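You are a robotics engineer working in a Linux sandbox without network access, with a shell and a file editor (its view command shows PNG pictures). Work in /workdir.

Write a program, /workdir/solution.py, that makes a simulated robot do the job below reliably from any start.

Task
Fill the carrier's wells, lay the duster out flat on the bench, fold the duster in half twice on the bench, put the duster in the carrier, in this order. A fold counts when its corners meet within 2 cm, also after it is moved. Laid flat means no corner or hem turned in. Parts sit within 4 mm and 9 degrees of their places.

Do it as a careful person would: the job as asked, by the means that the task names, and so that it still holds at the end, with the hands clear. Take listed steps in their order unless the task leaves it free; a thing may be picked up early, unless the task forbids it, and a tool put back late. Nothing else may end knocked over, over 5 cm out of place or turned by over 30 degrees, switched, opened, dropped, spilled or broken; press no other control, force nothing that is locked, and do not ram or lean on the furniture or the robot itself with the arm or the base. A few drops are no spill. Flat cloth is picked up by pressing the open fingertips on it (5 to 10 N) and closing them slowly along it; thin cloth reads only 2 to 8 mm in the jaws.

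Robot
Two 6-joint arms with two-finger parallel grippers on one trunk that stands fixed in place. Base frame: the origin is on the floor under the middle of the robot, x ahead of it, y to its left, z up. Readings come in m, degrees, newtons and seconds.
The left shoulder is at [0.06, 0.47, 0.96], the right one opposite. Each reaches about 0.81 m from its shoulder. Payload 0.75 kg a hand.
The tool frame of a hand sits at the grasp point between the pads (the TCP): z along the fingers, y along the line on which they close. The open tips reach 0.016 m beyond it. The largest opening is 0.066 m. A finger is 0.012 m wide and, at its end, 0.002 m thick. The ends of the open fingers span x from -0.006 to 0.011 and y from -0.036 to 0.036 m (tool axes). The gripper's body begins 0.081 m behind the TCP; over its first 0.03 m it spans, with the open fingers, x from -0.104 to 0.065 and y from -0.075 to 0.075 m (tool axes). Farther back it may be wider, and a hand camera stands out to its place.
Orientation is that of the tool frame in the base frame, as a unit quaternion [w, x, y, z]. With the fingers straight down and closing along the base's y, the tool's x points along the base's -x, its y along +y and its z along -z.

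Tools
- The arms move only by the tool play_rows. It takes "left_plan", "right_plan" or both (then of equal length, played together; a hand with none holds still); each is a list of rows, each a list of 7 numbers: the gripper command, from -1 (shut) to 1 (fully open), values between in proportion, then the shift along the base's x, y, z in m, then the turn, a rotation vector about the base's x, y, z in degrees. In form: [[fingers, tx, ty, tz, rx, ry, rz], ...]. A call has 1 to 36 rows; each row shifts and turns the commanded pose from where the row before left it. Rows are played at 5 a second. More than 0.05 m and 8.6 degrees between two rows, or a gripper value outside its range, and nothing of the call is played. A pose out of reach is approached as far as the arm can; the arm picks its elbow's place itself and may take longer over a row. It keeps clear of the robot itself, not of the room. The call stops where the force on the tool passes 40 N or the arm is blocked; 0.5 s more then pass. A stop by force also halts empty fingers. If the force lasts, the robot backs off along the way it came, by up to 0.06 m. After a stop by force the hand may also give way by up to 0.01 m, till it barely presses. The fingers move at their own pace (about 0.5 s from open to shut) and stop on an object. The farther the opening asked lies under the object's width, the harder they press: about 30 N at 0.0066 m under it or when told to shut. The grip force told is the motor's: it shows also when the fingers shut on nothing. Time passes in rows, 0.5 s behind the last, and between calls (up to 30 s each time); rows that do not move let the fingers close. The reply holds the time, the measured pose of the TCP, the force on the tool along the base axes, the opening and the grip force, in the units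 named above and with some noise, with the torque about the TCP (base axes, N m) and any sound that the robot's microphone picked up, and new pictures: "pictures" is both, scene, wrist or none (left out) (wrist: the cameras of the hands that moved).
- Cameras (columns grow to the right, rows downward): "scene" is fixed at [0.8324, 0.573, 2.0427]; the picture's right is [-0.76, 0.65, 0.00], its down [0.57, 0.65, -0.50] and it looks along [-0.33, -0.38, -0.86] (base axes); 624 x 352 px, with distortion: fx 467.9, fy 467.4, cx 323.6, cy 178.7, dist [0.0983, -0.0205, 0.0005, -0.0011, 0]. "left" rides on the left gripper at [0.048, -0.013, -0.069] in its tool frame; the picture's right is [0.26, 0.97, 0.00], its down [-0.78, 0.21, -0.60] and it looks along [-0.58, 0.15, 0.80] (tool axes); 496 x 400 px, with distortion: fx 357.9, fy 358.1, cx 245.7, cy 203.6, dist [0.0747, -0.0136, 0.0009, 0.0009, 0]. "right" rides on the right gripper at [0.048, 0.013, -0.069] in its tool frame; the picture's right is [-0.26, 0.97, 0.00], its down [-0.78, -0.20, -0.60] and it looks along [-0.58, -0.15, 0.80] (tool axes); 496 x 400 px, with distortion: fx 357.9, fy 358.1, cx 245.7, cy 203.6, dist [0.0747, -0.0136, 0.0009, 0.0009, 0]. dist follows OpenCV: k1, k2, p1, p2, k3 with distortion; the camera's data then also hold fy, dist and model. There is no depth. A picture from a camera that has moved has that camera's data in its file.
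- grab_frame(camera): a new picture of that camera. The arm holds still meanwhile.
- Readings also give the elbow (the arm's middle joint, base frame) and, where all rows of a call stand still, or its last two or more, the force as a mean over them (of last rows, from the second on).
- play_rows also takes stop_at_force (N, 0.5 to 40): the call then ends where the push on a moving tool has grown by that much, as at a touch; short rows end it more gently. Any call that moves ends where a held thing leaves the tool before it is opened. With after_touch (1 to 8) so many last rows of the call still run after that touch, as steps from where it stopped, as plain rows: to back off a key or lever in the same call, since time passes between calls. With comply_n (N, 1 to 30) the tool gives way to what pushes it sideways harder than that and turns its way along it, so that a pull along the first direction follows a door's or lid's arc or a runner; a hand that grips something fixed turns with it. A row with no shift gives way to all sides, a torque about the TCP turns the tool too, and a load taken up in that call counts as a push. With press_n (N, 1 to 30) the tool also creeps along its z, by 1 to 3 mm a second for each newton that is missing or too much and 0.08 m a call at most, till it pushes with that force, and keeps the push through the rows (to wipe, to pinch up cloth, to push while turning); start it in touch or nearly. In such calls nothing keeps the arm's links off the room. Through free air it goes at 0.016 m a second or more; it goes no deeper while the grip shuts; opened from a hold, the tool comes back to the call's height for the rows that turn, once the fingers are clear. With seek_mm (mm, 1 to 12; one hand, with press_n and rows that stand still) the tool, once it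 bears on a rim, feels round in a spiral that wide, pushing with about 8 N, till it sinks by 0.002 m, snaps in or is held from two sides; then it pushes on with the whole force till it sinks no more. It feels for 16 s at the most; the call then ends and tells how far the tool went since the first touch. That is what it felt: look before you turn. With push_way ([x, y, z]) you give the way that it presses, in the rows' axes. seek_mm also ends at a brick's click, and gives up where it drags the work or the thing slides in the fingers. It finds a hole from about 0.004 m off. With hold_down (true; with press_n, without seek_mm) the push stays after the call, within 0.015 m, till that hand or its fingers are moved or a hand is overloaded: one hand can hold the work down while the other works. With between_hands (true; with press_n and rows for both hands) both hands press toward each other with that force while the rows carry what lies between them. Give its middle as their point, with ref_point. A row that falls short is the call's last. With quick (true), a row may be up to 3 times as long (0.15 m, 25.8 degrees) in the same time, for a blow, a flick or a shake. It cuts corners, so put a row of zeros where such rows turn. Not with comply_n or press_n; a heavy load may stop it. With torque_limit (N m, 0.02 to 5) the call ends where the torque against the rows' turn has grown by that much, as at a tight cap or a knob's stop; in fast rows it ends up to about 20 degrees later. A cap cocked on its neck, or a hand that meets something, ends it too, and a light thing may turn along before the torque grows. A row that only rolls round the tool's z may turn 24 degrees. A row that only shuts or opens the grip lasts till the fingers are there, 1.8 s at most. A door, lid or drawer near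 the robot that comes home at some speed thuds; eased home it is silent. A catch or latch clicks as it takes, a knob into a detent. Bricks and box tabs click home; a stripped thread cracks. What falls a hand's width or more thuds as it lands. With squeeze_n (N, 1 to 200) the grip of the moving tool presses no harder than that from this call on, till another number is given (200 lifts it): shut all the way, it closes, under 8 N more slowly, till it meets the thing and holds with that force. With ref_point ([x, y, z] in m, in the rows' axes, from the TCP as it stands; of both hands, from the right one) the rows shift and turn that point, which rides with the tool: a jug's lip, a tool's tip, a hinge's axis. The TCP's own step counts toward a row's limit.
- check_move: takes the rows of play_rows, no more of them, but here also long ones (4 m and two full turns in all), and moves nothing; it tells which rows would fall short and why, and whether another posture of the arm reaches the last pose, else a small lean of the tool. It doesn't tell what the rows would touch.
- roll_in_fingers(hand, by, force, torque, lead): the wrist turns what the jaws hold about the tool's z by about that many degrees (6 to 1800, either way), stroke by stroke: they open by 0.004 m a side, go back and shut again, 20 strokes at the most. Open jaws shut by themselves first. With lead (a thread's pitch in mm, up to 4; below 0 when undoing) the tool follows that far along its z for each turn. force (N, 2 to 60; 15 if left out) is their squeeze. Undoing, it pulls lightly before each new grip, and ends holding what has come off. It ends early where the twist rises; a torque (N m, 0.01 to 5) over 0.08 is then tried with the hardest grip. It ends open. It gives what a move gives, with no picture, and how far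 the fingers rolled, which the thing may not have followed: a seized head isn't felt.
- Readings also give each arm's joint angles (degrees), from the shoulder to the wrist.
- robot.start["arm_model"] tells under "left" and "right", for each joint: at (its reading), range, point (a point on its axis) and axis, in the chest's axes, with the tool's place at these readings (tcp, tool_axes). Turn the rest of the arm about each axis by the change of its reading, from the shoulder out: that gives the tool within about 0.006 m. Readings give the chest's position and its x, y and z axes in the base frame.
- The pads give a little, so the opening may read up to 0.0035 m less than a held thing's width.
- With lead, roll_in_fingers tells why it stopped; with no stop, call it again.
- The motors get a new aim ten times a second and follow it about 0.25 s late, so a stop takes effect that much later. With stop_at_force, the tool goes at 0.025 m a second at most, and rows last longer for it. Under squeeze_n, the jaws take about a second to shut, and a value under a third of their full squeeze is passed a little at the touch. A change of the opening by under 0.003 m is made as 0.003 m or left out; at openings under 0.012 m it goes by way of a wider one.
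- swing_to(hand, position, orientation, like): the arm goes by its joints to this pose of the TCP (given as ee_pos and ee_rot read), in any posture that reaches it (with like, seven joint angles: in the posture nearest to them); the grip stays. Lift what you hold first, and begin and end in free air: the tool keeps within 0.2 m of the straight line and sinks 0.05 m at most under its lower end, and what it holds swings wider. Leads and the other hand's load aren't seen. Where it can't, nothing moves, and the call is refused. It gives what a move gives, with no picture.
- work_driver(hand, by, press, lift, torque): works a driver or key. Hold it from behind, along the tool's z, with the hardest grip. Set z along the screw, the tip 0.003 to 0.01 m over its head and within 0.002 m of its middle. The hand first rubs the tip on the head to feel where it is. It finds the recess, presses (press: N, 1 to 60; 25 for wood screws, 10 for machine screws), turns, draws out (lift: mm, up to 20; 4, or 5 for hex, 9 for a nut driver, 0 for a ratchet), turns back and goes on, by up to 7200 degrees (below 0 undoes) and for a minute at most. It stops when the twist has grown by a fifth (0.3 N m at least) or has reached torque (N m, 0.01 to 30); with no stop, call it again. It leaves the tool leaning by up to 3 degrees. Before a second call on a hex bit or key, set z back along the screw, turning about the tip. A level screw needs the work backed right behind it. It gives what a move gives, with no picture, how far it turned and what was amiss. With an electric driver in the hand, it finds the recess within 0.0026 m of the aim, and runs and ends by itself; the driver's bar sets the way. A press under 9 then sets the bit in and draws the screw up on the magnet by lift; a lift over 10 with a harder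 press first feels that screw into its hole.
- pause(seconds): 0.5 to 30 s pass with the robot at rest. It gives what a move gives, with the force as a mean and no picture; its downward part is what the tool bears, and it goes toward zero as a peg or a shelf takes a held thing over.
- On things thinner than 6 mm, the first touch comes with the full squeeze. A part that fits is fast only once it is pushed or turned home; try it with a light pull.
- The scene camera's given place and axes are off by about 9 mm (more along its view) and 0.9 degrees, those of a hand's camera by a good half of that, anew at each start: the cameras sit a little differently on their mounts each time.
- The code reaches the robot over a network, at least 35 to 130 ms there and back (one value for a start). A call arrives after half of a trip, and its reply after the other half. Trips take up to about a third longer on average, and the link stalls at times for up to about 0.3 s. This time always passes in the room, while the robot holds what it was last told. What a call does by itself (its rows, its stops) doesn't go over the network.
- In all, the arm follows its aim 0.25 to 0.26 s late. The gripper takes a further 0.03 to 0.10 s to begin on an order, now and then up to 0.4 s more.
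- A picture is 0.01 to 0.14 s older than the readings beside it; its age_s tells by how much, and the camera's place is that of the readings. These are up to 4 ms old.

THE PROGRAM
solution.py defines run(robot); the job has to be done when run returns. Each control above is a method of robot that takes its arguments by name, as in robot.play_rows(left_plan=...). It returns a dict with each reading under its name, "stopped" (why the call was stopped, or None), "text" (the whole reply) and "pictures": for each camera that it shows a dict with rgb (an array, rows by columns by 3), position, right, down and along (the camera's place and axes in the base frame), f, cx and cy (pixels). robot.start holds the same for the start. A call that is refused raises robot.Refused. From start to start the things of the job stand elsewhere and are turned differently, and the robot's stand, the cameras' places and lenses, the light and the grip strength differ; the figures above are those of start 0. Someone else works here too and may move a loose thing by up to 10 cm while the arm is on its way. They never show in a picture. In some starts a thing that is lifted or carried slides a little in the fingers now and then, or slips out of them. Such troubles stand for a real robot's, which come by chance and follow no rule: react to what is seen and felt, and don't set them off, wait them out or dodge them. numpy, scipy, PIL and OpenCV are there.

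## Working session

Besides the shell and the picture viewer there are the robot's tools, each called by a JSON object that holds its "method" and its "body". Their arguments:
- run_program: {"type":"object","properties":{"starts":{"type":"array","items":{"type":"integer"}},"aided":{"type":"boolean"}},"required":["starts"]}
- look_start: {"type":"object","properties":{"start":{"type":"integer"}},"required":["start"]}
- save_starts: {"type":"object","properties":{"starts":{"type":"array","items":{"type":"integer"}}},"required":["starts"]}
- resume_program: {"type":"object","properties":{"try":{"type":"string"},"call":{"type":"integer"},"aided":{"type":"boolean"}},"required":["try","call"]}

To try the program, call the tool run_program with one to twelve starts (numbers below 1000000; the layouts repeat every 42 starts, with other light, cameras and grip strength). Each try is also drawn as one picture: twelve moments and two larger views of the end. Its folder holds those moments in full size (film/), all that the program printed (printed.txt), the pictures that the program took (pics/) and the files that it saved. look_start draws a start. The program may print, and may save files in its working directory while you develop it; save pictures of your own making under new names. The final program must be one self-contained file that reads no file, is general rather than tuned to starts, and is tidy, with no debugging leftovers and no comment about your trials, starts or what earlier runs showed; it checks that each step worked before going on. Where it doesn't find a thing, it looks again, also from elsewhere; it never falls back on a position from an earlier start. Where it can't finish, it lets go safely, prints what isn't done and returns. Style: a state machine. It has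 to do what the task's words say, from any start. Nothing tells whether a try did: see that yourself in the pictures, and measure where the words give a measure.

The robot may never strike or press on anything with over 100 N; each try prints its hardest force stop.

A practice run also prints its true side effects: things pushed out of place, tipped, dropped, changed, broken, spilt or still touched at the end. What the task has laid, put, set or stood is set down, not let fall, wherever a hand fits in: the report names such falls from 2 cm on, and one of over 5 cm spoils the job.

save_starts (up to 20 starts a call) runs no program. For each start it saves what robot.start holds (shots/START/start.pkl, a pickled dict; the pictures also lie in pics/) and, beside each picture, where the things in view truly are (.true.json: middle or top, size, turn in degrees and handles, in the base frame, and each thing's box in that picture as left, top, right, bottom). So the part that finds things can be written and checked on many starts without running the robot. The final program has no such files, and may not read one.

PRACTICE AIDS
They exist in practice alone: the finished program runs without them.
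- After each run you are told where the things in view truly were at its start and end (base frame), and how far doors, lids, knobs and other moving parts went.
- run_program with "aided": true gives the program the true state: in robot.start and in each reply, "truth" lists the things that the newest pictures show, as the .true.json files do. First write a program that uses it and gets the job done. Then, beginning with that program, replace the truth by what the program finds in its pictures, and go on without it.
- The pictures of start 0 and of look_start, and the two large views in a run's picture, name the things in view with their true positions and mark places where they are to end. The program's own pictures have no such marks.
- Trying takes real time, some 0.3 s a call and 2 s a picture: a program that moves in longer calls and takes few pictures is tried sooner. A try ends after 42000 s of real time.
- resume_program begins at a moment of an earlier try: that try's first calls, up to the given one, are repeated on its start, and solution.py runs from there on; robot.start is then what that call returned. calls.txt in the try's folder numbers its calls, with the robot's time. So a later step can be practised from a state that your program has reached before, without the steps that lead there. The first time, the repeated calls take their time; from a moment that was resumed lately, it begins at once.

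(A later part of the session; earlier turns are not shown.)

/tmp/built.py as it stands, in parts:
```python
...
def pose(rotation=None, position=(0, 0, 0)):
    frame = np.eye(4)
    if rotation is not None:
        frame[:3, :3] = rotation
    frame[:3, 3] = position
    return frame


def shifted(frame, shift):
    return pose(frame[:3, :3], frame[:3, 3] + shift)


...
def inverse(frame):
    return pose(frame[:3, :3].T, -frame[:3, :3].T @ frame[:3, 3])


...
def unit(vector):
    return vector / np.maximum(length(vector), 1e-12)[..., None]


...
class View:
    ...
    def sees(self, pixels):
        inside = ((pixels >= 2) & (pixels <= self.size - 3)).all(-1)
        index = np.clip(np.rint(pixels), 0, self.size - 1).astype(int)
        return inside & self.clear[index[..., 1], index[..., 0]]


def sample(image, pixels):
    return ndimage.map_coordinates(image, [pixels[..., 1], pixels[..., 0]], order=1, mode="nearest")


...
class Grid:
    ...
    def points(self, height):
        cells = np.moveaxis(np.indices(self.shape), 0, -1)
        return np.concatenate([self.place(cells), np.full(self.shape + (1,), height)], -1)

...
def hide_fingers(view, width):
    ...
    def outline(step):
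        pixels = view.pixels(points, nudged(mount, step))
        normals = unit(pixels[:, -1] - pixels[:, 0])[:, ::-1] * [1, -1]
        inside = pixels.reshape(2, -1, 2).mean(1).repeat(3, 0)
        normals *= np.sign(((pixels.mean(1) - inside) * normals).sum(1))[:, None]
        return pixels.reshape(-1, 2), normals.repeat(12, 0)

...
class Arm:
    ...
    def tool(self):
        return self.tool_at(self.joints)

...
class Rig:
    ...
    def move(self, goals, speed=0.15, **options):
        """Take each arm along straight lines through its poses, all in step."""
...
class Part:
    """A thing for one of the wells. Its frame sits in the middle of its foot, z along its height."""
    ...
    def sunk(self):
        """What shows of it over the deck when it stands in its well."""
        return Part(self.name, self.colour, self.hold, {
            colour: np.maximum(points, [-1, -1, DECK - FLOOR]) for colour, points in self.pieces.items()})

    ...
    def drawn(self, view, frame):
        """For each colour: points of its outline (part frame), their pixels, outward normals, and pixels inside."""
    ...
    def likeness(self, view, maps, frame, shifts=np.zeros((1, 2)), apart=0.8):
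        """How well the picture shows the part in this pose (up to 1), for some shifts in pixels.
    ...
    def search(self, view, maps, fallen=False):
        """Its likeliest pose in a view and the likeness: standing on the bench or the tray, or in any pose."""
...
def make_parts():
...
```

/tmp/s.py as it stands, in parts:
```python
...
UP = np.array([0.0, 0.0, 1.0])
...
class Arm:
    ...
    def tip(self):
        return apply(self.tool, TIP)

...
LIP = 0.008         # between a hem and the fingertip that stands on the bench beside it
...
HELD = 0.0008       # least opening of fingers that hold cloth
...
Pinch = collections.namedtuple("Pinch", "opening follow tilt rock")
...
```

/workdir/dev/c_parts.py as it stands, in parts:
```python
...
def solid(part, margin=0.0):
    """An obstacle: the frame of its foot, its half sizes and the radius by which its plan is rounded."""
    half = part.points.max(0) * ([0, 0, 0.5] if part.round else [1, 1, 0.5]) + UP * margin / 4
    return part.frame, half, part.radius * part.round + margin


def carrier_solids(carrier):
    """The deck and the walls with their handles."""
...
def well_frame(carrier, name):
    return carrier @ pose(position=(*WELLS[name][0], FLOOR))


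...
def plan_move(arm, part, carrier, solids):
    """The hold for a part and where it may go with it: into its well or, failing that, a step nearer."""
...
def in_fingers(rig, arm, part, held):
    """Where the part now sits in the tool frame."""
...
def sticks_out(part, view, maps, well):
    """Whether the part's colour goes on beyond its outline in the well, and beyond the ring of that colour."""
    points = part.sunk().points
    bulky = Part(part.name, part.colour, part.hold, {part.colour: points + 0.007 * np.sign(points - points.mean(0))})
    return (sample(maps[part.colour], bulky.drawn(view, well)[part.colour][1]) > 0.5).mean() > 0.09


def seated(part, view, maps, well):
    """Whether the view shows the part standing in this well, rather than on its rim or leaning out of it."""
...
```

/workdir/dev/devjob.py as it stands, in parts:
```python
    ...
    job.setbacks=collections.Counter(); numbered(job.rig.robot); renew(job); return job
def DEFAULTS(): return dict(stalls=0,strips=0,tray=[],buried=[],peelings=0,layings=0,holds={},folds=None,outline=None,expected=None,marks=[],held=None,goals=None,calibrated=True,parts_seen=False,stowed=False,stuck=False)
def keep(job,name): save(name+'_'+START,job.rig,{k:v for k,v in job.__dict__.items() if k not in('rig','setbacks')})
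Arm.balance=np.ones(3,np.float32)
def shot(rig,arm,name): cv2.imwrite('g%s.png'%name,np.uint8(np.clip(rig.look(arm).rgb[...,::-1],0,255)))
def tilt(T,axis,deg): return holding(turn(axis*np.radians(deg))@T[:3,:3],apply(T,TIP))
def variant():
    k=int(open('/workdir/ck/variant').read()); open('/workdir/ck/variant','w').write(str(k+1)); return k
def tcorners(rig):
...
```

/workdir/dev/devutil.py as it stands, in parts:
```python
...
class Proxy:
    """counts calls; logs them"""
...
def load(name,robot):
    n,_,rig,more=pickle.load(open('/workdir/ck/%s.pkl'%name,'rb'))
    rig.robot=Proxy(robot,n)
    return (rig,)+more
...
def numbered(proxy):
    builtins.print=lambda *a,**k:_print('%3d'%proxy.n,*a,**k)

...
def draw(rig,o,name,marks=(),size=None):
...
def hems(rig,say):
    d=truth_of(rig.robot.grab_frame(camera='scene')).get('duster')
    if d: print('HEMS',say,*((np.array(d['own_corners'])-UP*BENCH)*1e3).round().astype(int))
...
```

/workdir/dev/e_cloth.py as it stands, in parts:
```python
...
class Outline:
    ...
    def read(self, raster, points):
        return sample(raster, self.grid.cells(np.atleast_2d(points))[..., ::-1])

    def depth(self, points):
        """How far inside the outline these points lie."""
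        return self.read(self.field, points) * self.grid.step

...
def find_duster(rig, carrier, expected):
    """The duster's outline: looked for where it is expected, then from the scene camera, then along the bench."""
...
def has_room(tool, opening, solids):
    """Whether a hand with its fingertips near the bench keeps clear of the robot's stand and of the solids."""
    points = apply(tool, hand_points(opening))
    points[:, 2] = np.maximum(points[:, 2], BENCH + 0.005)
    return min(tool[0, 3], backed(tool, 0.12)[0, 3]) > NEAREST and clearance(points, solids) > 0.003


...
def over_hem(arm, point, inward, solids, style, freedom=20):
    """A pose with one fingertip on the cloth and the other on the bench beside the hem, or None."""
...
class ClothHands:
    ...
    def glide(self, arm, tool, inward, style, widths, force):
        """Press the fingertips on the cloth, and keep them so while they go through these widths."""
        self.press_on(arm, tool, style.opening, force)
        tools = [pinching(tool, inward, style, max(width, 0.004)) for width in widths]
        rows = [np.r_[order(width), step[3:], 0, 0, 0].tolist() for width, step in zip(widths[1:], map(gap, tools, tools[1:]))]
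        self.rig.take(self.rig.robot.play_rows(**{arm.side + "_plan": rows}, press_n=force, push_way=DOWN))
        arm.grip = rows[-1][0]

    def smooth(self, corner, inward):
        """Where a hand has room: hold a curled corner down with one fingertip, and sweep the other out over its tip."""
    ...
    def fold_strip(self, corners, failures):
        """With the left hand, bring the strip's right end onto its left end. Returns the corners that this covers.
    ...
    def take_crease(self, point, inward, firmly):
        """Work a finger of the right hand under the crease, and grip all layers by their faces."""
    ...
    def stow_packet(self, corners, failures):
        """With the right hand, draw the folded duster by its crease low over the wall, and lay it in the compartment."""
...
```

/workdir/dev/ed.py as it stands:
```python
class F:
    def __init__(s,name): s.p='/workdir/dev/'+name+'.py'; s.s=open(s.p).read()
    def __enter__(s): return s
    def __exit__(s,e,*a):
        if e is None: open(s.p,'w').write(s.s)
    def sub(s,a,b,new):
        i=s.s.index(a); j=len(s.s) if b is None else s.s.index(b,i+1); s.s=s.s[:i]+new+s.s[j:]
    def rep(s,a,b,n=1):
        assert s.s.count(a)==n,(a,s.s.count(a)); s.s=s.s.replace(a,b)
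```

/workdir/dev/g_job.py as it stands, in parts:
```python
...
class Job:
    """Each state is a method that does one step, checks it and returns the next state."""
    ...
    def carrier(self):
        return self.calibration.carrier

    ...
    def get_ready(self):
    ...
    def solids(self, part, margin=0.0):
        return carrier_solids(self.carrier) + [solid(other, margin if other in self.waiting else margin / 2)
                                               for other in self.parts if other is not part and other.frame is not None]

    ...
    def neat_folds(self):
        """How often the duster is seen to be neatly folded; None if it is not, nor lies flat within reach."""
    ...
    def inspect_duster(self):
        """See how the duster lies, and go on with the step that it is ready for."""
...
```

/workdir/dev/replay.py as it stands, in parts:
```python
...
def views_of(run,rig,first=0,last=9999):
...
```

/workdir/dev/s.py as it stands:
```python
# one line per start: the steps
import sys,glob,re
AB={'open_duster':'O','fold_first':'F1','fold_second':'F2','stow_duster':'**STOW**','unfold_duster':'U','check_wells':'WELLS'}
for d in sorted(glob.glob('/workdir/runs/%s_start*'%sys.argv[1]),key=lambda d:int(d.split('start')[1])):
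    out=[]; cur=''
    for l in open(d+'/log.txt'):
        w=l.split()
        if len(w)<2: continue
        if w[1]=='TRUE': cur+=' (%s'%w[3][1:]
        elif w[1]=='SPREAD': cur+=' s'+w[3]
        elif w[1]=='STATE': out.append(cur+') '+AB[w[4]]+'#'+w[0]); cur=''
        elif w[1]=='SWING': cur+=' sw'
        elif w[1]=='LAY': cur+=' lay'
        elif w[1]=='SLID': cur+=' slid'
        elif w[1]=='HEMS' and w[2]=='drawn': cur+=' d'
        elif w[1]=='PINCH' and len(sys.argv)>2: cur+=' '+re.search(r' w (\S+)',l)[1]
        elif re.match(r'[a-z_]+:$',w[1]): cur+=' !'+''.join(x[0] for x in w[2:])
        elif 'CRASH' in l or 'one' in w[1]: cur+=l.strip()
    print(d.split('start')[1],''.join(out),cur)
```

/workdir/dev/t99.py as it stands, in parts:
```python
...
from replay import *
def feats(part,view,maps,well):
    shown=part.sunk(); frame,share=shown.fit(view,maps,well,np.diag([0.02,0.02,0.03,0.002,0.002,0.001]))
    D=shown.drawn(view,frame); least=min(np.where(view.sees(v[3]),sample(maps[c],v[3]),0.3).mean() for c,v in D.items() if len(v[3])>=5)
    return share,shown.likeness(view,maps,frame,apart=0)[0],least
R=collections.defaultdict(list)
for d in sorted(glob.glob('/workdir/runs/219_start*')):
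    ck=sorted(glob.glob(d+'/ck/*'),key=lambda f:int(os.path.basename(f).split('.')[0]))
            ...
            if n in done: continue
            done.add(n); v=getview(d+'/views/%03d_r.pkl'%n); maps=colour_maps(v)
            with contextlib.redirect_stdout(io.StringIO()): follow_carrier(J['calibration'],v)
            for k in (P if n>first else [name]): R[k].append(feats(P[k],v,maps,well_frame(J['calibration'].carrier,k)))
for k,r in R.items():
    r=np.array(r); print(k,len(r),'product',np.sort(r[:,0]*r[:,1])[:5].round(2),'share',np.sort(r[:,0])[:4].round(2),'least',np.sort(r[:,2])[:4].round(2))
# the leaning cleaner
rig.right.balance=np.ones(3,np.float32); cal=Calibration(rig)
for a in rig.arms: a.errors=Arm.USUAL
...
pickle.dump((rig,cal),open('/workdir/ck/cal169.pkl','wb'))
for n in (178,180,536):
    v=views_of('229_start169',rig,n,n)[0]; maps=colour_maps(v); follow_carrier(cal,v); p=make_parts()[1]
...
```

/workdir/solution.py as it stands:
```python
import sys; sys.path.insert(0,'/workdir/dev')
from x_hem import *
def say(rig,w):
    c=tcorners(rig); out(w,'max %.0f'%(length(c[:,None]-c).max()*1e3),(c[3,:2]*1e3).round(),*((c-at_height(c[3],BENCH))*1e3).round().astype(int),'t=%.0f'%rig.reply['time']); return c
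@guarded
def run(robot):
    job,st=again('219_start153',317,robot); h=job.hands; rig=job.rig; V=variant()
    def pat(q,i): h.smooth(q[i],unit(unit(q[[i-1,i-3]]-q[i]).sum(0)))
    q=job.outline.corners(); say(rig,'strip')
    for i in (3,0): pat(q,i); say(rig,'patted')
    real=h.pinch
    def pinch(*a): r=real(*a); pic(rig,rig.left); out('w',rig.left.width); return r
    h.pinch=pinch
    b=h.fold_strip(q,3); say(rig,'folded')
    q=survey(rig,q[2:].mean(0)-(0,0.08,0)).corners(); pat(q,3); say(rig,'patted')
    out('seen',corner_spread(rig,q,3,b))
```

```bash
cd /workdir/dev; python3 - <<'E'
s=open('t99.py').read()
s=s.replace("    return share,shown.likeness(view,maps,frame,apart=0)[0],least","""    pts=shown.pieces[part.colour]; mid=pts.mean(0); grown=pts+0.007*(np.sign(pts-mid) if not part.round else np.c_[unit(pts[:,:2]),np.sign(pts[:,2]-mid[2])])
    b=Part(part.name,part.colour,part.hold,{part.colour:grown}); px=b.drawn(view,well)[part.colour][1]
    return share,shown.likeness(view,maps,frame,apart=0)[0],-((sample(maps[part.colour],px)>0.5)&view.sees(px)).mean()""")
s=s[:s.index("rig.right.balance=")]+"rig,cal=pickle.load(open('/workdir/ck/cal169.pkl','rb'))\n"+s[s.index("for n in (178"):]
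s+="""
Ps=make_parts(); Ps[0].frame=well_frame(cal.carrier,Ps[0].name)
t=time.time(); hold,goals=plan_move(rig.right,p,cal.carrier,carrier_solids(cal.carrier)+[solid(Ps[0],0.0015)]); print(hold,goals and len(goals),time.time()-t)
"""
open('t99b.py','w').write(s)
E
time python3 t99b.py
```

```text
heat paste 18 product [0.58 0.72 0.74 0.78 0.79] share [0.73 0.76 0.83 0.84] least [-0. -0. -0. -0.]
contact cleaner 18 product [0.64 0.68 0.69 0.69 0.7 ] share [0.66 0.72 0.72 0.73] least [-0.03 -0.03 -0.02 -0.02]
screen spray 18 product [0.41 0.52 0.55 0.57 0.62] share [0.56 0.64 0.66 0.66] least [-0. -0. -0. -0.]
dusting brush 18 product [0.47 0.47 0.47 0.48 0.49] share [0.54 0.54 0.56 0.56] least [-0. -0. -0. -0.]
solder dispenser 18 product [0.57 0.64 0.64 0.65 0.67] share [0.64 0.71 0.73 0.73] least [-0. -0. -0. -0.]
fuse pack 18 product [0.49 0.63 0.7  0.76 0.77] share [0.53 0.65 0.78 0.8 ] least [-0. -0. -0. -0.]
   rings 76 [ 6.9197 -0.1267  0.    ] 1.5
178 [ 0.3   0.87 -0.18] 0.7834828088779261 True (array([-0.782 , -0.5564,  0.281 ]), array([ 0.419 , -0.4421,  0.7872]))
   rings 100 [1.1085 0.2475 0.    ] -0.1
180 [ 0.4   0.9  -0.05] 0.7368730854014962 True (array([-0.791 , -0.5485,  0.2709]), array([ 0.4204, -0.442 ,  0.7867]))
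   rings 73 [0.122  0.7008 0.    ] -0.4
536 [ 0.45  0.91 -0.15] 0.6806182041764259 True (array([-0.7804, -0.5542,  0.2897]), array([ 0.4204, -0.4423,  0.7862]))
[[ 0.5507 -0.1736  0.8164 -0.0073]
 [-0.0971 -0.9848 -0.144   0.0013]
 [ 0.829  -0.     -0.5592  0.077 ]
 [ 0.      0.      0.      1.    ]] 36 0.705176830291748
real	0m16.977s
user	0m16.867s
sys	0m0.107s
```

```bash
cd /workdir/dev; cat > /tmp/e.py <<'E'
from ed import F
with F('c_parts') as f:
    f.sub('    points = part.sunk().points\n    bulky','def seated','''    points = part.sunk().pieces[part.colour]
    outward = np.sign(points - points.mean(0))
    if part.round:
        outward[:, :2] = unit(points[:, :2])
    rim = Part(part.name, part.colour, part.hold, {part.colour: points + 0.007 * outward}).drawn(view, well)[part.colour][1]
    return ((sample(maps[part.colour], rim) > 0.5) & view.sees(rim)).mean() > 0.09


''')
    f.rep('    if len(part.pieces) == 1 and sticks_out(','    if sticks_out(')
    f.rep('''    return scores[0] > max(0.3, scores[1] - 0.05)''','''    if scores[0] < 0.6:
        frame, score = part.search(view, maps, fallen=True)
        print('   askew', round(score, 2), frame is not None and frame[2, 2].round(2))  # DEV
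        if score > scores[0] + 0.15 and frame[2, 2] < 0.93:
            return False
    return scores[0] > max(0.3, scores[1] - 0.05)''')
E
PYTHONPATH=.:$PYTHONPATH python3 /tmp/e.py; python3 - <<'E'
s=open('t99b.py').read()
a=s.index('def feats'); b=s.index('R=collections')
s=s[:a]+'''def feats(part,view,maps,well):
    o=io.StringIO()
    with contextlib.redirect_stdout(o): r=seated(part,view,maps,well)
    if 'askew' in o.getvalue() or not r: print(part.name[:6],r,' '.join(o.getvalue().split()))
    return r,r,r
'''+s[b:s.index('Ps=make_parts')]
s=s.replace("    r=np.array(r); print(k","    continue; print(k")
s+='''
held=None
for n in (150,155,162,164,173):
    v=views_of('229_start169',rig,n,n)[0]; hide_fingers(v,0.04); rig.right.joints=v.joints; rig.right.width=0.04; rig.look=lambda arm:v
    if held is None: held=inverse(v.tool)@pose(position=v.tool[:3,3]-UP*p.hold)
    held=in_fingers(rig,rig.right,p,held); F=inverse(well_frame(cal.carrier,p.name))@v.tool@held; print(n,F[:3,2],F[:3,3]*1e3,inverse(held)[:3,3]*1e3)
'''
open('t99c.py','w').write(s)
E
time python3 t99c.py
```

```text
dustin True seated [0.54 0.3 ] askew 0.39 1.0
solder True seated [0.57 0.2 ] askew 0.51 1.0
dustin True seated [0.56 0.21] askew 0.43 1.0
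dustin True seated [0.47 0.2 ] askew 0.39 1.0
dustin True seated [0.48 0.23] askew 0.42 0.98
screen True seated [0.57 0.18] askew 0.68 1.0
dustin True seated [0.49 0.16] askew 0.44 1.0
screen True seated [0.41 0.08] askew 0.59 0.95
dustin True seated [0.53 0.2 ] askew 0.46 1.0
heat p True seated [0.58 0.33] askew 0.45 0.96
dustin True seated [0.54 0.18] askew 0.53 1.0
dustin True seated [0.51 0.19] askew 0.43 1.0
fuse p False seated [0.49 0.39] askew 0.84 0.63
dustin True seated [0.53 0.18] askew 0.44 1.0
dustin True seated [0.59 0.13] askew 0.48 1.0
dustin True seated [0.53 0.33] askew 0.43 1.0
screen True seated [0.55 0.13] askew 0.72 1.0
dustin True seated [0.52 0.17] askew 0.44 1.0
screen True seated [0.52 0.1 ] askew 0.6 0.89
dustin True seated [0.51 0.18] askew 0.36 1.0
dustin True seated [0.55 0.33] askew 0.45 1.0
dustin True seated [0.47 0.18] askew 0.42 1.0
dustin True seated [0.47 0.2 ] askew 0.41 1.0
dustin True seated [0.56 0.18] askew 0.39 1.0
dustin True seated [0.5 0.12] askew 0.42 1.0
   rings 76 [ 6.9197 -0.1267  0.    ] 1.5
contac False Traceback (most recent call last):
  File "/workdir/dev/t99c.py", line 28, in <module>
    print(n,np.round(feats(p,v,maps,well_frame(cal.carrier,p.name)),2),p.find(v,maps,SURE),p.fallen,None if p.frame is None else (p.frame[:3,2],p.middle))
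            ~~~~~~~~^^^^^^^^^^^^^^^^^^^^^^^^^^^^^^^^^^^^^^^^^^^^^^^^^^
    return _wrapfunc(a, 'round', decimals=decimals, out=out)
    return _wrapit(obj, method, *args, **kwds)
    result = getattr(arr, method)(*args, **kwds)
numpy._core._exceptions._UFuncOutputCastingError: Cannot cast ufunc 'multiply' output from dtype('float64') to dtype('bool') with casting rule 'same_kind'

real	1m5.929s
user	1m5.339s
sys	0m0.133s
```

```bash
cd /workdir/dev; python3 - <<'E'
s=open('t99c.py').read()
s=s.replace("return r,r,r","if not r and part.name=='fuse pack': print(d,n); cv2.imwrite('v.png',np.uint8(np.clip(view.rgb[...,::-1],0,255)))\n    return 1.*r,1.*r,1.*r").replace("for k in (P if n>first else [name]):","for k in {'fuse pack'}&set(P if n>first else [name]):").replace("            done.add(n);","            if n<first and name!='fuse pack': continue\n            done.add(n);")
open('t99c.py','w').write(s)
E
time python3 t99c.py
```

```text
fuse p False seated [0.49 0.39] askew 0.84 0.63
/workdir/runs/219_start151 178
fuse p False seated [0.57 0.46] askew 0.83 0.61
/workdir/runs/219_start155 309
   rings 76 [ 6.9197 -0.1267  0.    ] 1.5
contac False 
178 [0. 0. 0.] 0.7834828088779261 True (array([-0.782 , -0.5564,  0.281 ]), array([ 0.419 , -0.4421,  0.7872]))
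   rings 100 [1.1085 0.2475 0.    ] -0.1
contac False seated [0.36 0.28] askew 0.74 0.27
180 [0. 0. 0.] 0.7368730854014962 True (array([-0.791 , -0.5485,  0.2709]), array([ 0.4204, -0.442 ,  0.7867]))
   rings 73 [0.122  0.7008 0.    ] -0.4
contac False 
536 [0. 0. 0.] 0.6806182041764259 True (array([-0.7804, -0.5542,  0.2897]), array([ 0.4204, -0.4423,  0.7862]))
   in hand 0.98 [ 0.1  0.2  0.5  0.6 -0.1 -0.8] 0.04
150 [0.0021 0.0018 1.    ] [113.5966 185.5652  18.5598] [ 0.4224  0.2127 77.3098]
   in hand 0.96 [ 0.1  0.6  0.1  1.3 -0.1 -0.4] 0.04
155 [0.013  0.0059 0.9999] [-10.0041  -2.3579  39.0709] [ 0.9891  0.3828 77.1493]
   in hand 1.00 [  0.6 -11.6   0.5 -11.5  -0.7  -4.9] 0.04
162 [-0.2059 -0.0407  0.9777] [-1.5014 -1.5262 20.576 ] [ 4.4595  1.6583 71.1116]
   in hand 0.98 [-0.  -0.1  0.6 -0.1  0.   0. ] 0.04
164 [-0.1982 -0.0359  0.9795] [-2.7436 -2.4044 30.0215] [ 4.4637  1.6451 71.1122]
   in hand 0.64 [ 1.4 12.9  0.5 34.7 -2.5 -7.8] 0.04
173 [0.2019 0.0601 0.9776] [-50.0776 -13.9196  15.2705] [22.1591 10.0851 68.4142]
real	0m12.919s
user	0m12.833s
sys	0m0.121s
```

View /workdir/dev/v.png

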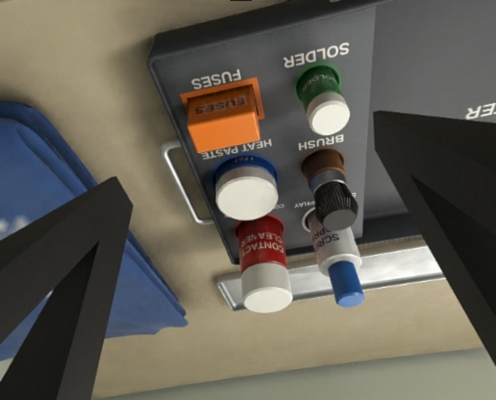

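```bash
cd /workdir/dev; grep -h -B3 "STATE folds 0 fold_first" ../runs/219_*/log.txt ../runs/217_*/log.txt | grep SHAPE | sed 's/.*sides/sides/; s/strays.*//' | head -24; cat > /tmp/e.py <<'E'
from ed import F
with F('c_parts') as f:
    f.rep('    if scores[0] < 0.6:\n','    if part.round and scores[0] < 0.6:\n')
    f.rep('score > scores[0] + 0.15 and frame[2, 2] < 0.93','score > scores[0] + 0.18 and frame[2, 2] < 0.9')
with F('e_cloth') as f:
    f.rep('''        return None


def overhead(''','''        return None

    def loose_corners(self):
        """If it lies about flat or folded: the corners that may be curled, each with its way inward and its bluntness."""
        folds = self.folds(0.02)
        if folds is None:
            return []
        corners = self.corners()
        blunt = -self.depth(corners)
        return [(corners[i], unit(unit(corners[[i - 1, i - 3]] - corners[i]).sum(0)), blunt[i])
                for i in (np.flatnonzero(blunt > 0.008), (3, 0), (3,))[folds]]


def overhead(''')
    f.sub('    def smooth(self, corner, inward):','            if tool is not None and has_room(pinching','''    def smooth(self, corner, inward, blunt):
        """Where a hand has room: hold a curled corner down with one fingertip, and sweep the other out over its tip."""
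        inset = np.clip(2 * blunt + 0.012, 0.04, 0.058)
        widths = np.linspace(0, inset + 0.008, 9)
        for arm in self.rig.arms:
            tool = over_hem(arm, corner + (inset + LIP) * inward, inward, self.solids, SWEEP, 10)
''')
    f.rep('Pinch(0.0, 1.0, -3.0)','Pinch(0.0, 1.15, -3.0)')
    f.rep('''        self.holds = {}
        self.carrier''','''        self.holds = {}
        self.pinched = False        # since the duster was last smoothed; pinched cloth stays curled
        self.carrier''')
    f.rep('''        rig = self.rig
        self.glide(''','''        rig, self.pinched = self.rig, True
        self.glide(''')
    f.rep('''see that neither has stayed behind.

        An end that is doubled down in the fingers keeps the loose corners stiff, so that is mostly asked for."""''','''see that neither has stayed behind."""''')
    f.rep('2 * DOUBLED if failures % 4 < 3 else DOUBLED','DOUBLED')
    f.rep('''        for _ in range(3):
            self.draw_over_edge''','''        for leeway in (0.015, 0.02, 0.028):
            self.draw_over_edge''')
    f.rep('SIDE + 0.005) < 0.015 and','SIDE + 0.005) < leeway and')
with F('g_job') as f:
    f.rep('''        self.strips = 0         # tries at the second fold
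''','')
    f.rep('{0: 0.004, 1: 0.005, 2: 0.02}','{0: 0.004, 1: 0.009, 2: 0.02}')
    f.sub('    def inspect_duster(self):','        draw(self.rig, self.outline, str(folds))','''    def inspect_duster(self):
        self.hands.carrier, self.hands.solids = self.carrier, self.solids(None) + self.tray
        self.outline = find_duster(self.rig, self.carrier, self.expected)
        return self.smooth_duster if self.hands.pinched and self.outline.loose_corners() else self.judge_duster

    def smooth_duster(self):
        self.expected, self.hands.pinched = self.outline.middle, False
        draw(self.rig, self.outline, 'curled')  # DEV
        for corner in self.outline.loose_corners():
            self.hands.smooth(*corner)
        self.outline = find_duster(self.rig, self.carrier, self.expected)
        self.buried = [point + self.outline.middle - self.expected for point in self.buried]
        return self.judge_duster

    def judge_duster(self):
        """Go on with the step that the duster is seen to be ready for."""
        self.expected, folds = self.outline.middle, self.neat_folds()
''')
    f.sub('            self.strips, self.stalls =','            self.expected = (self.expected + corners[2:]','''            self.stalls += 2        # each pinch curls the hem, so there are fewer tries
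            self.buried = self.hands.fold_strip(corners, self.setbacks[self.fold_second])
''')
E
PYTHONPATH=.:$PYTHONPATH python3 /tmp/e.py; python3 build.py; grep -h "STATE" ../runs/217_start1{29,30,31,32,36}/log.txt | awk '{printf "%s:%s %s  ", $4,$5,$6}'
```

```text
sides [332. 337. 335. 327.] corners [-3. -6.  3. -3.] 
sides [335. 336. 323. 326.] corners [-14.  -6.  -6.   2.] 
sides [296. 374. 219. 267.] corners [  -2. -211.    5.   -5.] 
sides [328. 329. 333. 326.] corners [-3. -8.  1. -5.] 
sides [220. 308. 206. 347.] corners [ -9. -47. -40.  -7.] 
sides [333. 335. 334. 325.] corners [-2.  2. -8.  2.] 
sides [335. 337. 336. 329.] corners [-3. -7. -2. -5.] 
sides [332. 335. 336. 326.] corners [-3. -3.  2. -5.] 
sides [327. 334. 333. 324.] corners [-5. -4. -6. -3.] 
sides [333. 334. 330. 329.] corners [-5. -6. -5. -3.] 
sides [330. 331. 329. 324.] corners [ -3. -13.  -3.  -4.] 
sides [330. 334. 333. 326.] corners [ 2. -3. -3. -5.] 
sides [324. 322. 330. 330.] corners [-4.  1. -1. -6.] 
sides [324. 326. 335. 327.] corners [-6. -8. -6. -5.] 
sides [330. 329. 328. 330.] corners [-4. -9. -3. -5.] 
sides [333. 337. 329. 325.] corners [-4. -6. -0. -2.] 
sides [234. 251. 236. 375.] corners [-20. -38. -35. -24.] 
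sides [212. 300. 226. 348.] corners [-11. -42. -40. -10.] 
sides [335. 338. 331. 326.] corners [ 2. -4. -7. -2.] 
sides [337. 335. 333. 336.] corners [-10.  -8.  -4.  -2.] 
sides [329. 335. 340. 327.] corners [-2. -7. -8. -3.] 
sides [334. 338. 337. 329.] corners [-11.  -7.  -8.  -6.] 
sides [335. 339. 334. 331.] corners [ -5.  -7. -11.  -1.] 
sides [331. 334. 325. 328.] corners [-3. -5. -3. -4.] 
2561 lines
unbound set()
unused [] []
None:open_duster t=74  None:open_duster t=96  0:fold_first t=165  1:fold_second t=240  1:unfold_duster t=288  0:unfold_duster t=313  0:unfold_duster t=364  None:open_duster t=395  None:open_duster t=462  None:open_duster t=486  None:open_duster t=507  None:open_duster t=574  None:open_duster t=649  0:fold_first t=713  None:open_duster t=70  None:open_duster t=88  None:open_duster t=157  0:fold_first t=216  1:fold_second t=290  1:fold_second t=311  1:unfold_duster t=357  0:unfold_duster t=381  0:fold_first t=409  0:unfold_duster t=478  0:unfold_duster t=505  0:unfold_duster t=547  None:open_duster t=566  None:open_duster t=628  None:open_duster t=698  None:open_duster t=720  None:open_duster t=75  None:open_duster t=96  None:open_duster t=167  0:fold_first t=249  1:fold_second t=326  2:unfold_duster t=376  0:unfold_duster t=437  None:open_duster t=498  None:open_duster t=521  None:open_duster t=543  None:open_duster t=609  0:fold_first t=670  None:open_duster t=75  None:open_duster t=94  0:fold_first t=160  0:fold_first t=261  1:fold_second t=338  2:unfold_duster t=388  0:unfold_duster t=414  0:fold_first t=447  0:unfold_duster t=566  0:fold_first t=648  0:unfold_duster t=718  None:open_duster t=72  None:open_duster t=93  0:fold_first t=162  1:fold_second t=237  2:unfold_duster t=286  0:unfold_duster t=334  0:unfold_duster t=366  0:fold_first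 t=432  1:fold_second t=509  2:unfold_duster t=556  0:unfold_duster t=581  0:unfold_duster t=632  None:open_duster t=667  
```

```bash
cd /workdir/dev; cat > /tmp/e.py <<'E'
from ed import F
with F('e_cloth') as f:
    f.rep('''        self.carrier, self.solids = None, []
''','''        self.skim = 0.002       # how far over its pressed height a finger works its way under the crease
        self.carrier, self.solids = None, []
''')
    f.rep('def take_crease(self, point, inward, firmly):','def take_crease(self, point, inward):')
    f.rep('(-0.0035 if firmly else 0.002)','self.skim')
    f.rep('''@ inward > 0.008:
            rig.move({arm: shifted(tools[0], UP * 0.005)}, speed=0.06)
''','''@ inward > 0.011:
            rig.move({arm: shifted(tools[0], UP * 0.005)}, speed=0.06)
            self.skim = min(self.skim + 0.003, 0.004)
''')
    f.rep('''        if arm.width < 3 * HELD:
''','''        if arm.width < 3 * HELD:
            self.skim = max(self.skim - 0.005, -0.0035)
''')
    f.rep('def stow_packet(self, corners, failures):','def stow_packet(self, corners):')
    f.rep(', firmly=failures > 0)',')')
with F('g_job') as f:
    f.rep('stow_packet(corners, self.setbacks[self.stow_duster])','stow_packet(corners)')
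E
PYTHONPATH=.:$PYTHONPATH python3 /tmp/e.py; python3 build.py; cp ../solution.py old/built_c21a.py; grep -h "stow_duster:" ../runs/21[3-9]_*/log.txt | cut -c1-80; grep -h "PINCH under" ../runs/219_*/log.txt ../runs/22[0-8]_*/log.txt | sed 's/tip.*F/F/' | cut -c1-110
cat > sol_cycle.py <<'E'
import sys; sys.path.insert(0,'/workdir/dev')
from devjob import *
Job.stow_duster=Job.unfold_duster
real=Job.smooth_duster
def smooth_duster(self):
    hems(self.rig,'before'); r=real(self); hems(self.rig,'after'); return r
Job.smooth_duster=smooth_duster
@guarded
def run(robot):
    job=Job(Proxy(robot)); numbered(job.rig.robot); job.patience=680
    job.get_ready(); job.waiting=[]; job.tray=[(job.carrier@pose(position=(0.195,0,0)),np.array([0.05,0.198,0.006]),0.0)]
    job.run(job.resume)
E
cp sol_cycle.py ../solution.py
```

```text
2564 lines
unbound set()
unused [] []
476 stow_duster: the fingers got no hold of the duster
497 stow_duster: the fingers got no hold of the duster
518 stow_duster: the fingers got no hold of the duster
537 stow_duster: the fingers got no hold of the duster
570 stow_duster: the fingers got no hold of the duster
366    PINCH under r t=595 F [-4.6 -8.1  5.6] w 65.8 miss [0. 1. 1.] 
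543    PINCH under r t=904 F [-5.3 -7.5  5. ] w 65.9 miss [2. 1. 1.] 
528    PINCH under r t=814 F [-4.7 -6.4  2.9] w 66.0 miss [-0.  1.  1.] 
351    PINCH under r t=566 F [-5.2 -7.   5.4] w 65.9 miss [-0.  2.  1.] 
422    PINCH under r t=709 F [-5.2 -2.8  3.3] w 65.8 miss [ 1. -0.  1.] 
404    PINCH under r t=656 F [-5.7 -8.1  6.1] w 65.5 miss [0. 0. 1.] 
475    PINCH under r t=792 F [-6.6 -8.9  8.5] w 65.7 miss [-0.  1.  1.] 
496    PINCH under r t=834 F [-5.6 -8.8  5.8] w 65.9 miss [-1.  1.  1.] 
517    PINCH under r t=875 F [-6.5 -9.4  7.7] w 65.7 miss [-1.  2.  2.] 
536    PINCH under r t=915 F [-5.6 -7.6  6. ] w 65.9 miss [ 1. -1.  1.] 
569    PINCH under r t=976 F [-5.2 -5.8  4.7] w 65.8 miss [-0.  1.  1.] 
373    PINCH under r t=617 F [-6.3 -7.7  7.5] w 66.0 miss [-0.  2.  2.] 
477    PINCH under r t=794 F [-4.76 -5.55  5.44] w 65.2 miss [ 1. -2.  0.] 
496    PINCH under r t=832 F [ -6.31 -11.01  10.9 ] w 65.2 miss [-12.   6.  -5.] 
519    PINCH under r t=877 F [-5.83 -7.27  5.69] w 65.2 miss [0. 2. 1.] 
539    PINCH under r t=919 F [-4.94 -6.67  6.39] w 65.7 miss [-1.  2.  1.] 
558    PINCH under r t=959 F [-5.92 -7.8   6.49] w 65.7 miss [0. 0. 1.] 
577    PINCH under r t=994 F [4.08 5.07 0.72] w 65.1 miss [-10.  12.   2.] 
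477    PINCH under r t=794 F [-5.92 -9.    8.48] w 65.5 miss [-5.  2. -2.] 
477    PINCH under r t=794 F [-5.11 -6.84  5.75] w 65.7 miss [-2. -2.  0.] 
477    PINCH under r t=794 F [-5.12 -5.71  5.13] w 65.4 miss [ 1. -1.  0.] 
477    PINCH under r t=794 F [-4.72 -6.62  5.93] w 65.7 miss [-2. -0.  1.] 
494    PINCH under r t=827 F [-4.9 -6.6  5.8] w 65.8 miss [ 1. -1.  1.] 
492    PINCH under r t=821 F [-6.  -7.6  6.5] w 65.7 miss [-2.  3.  1.] 
```

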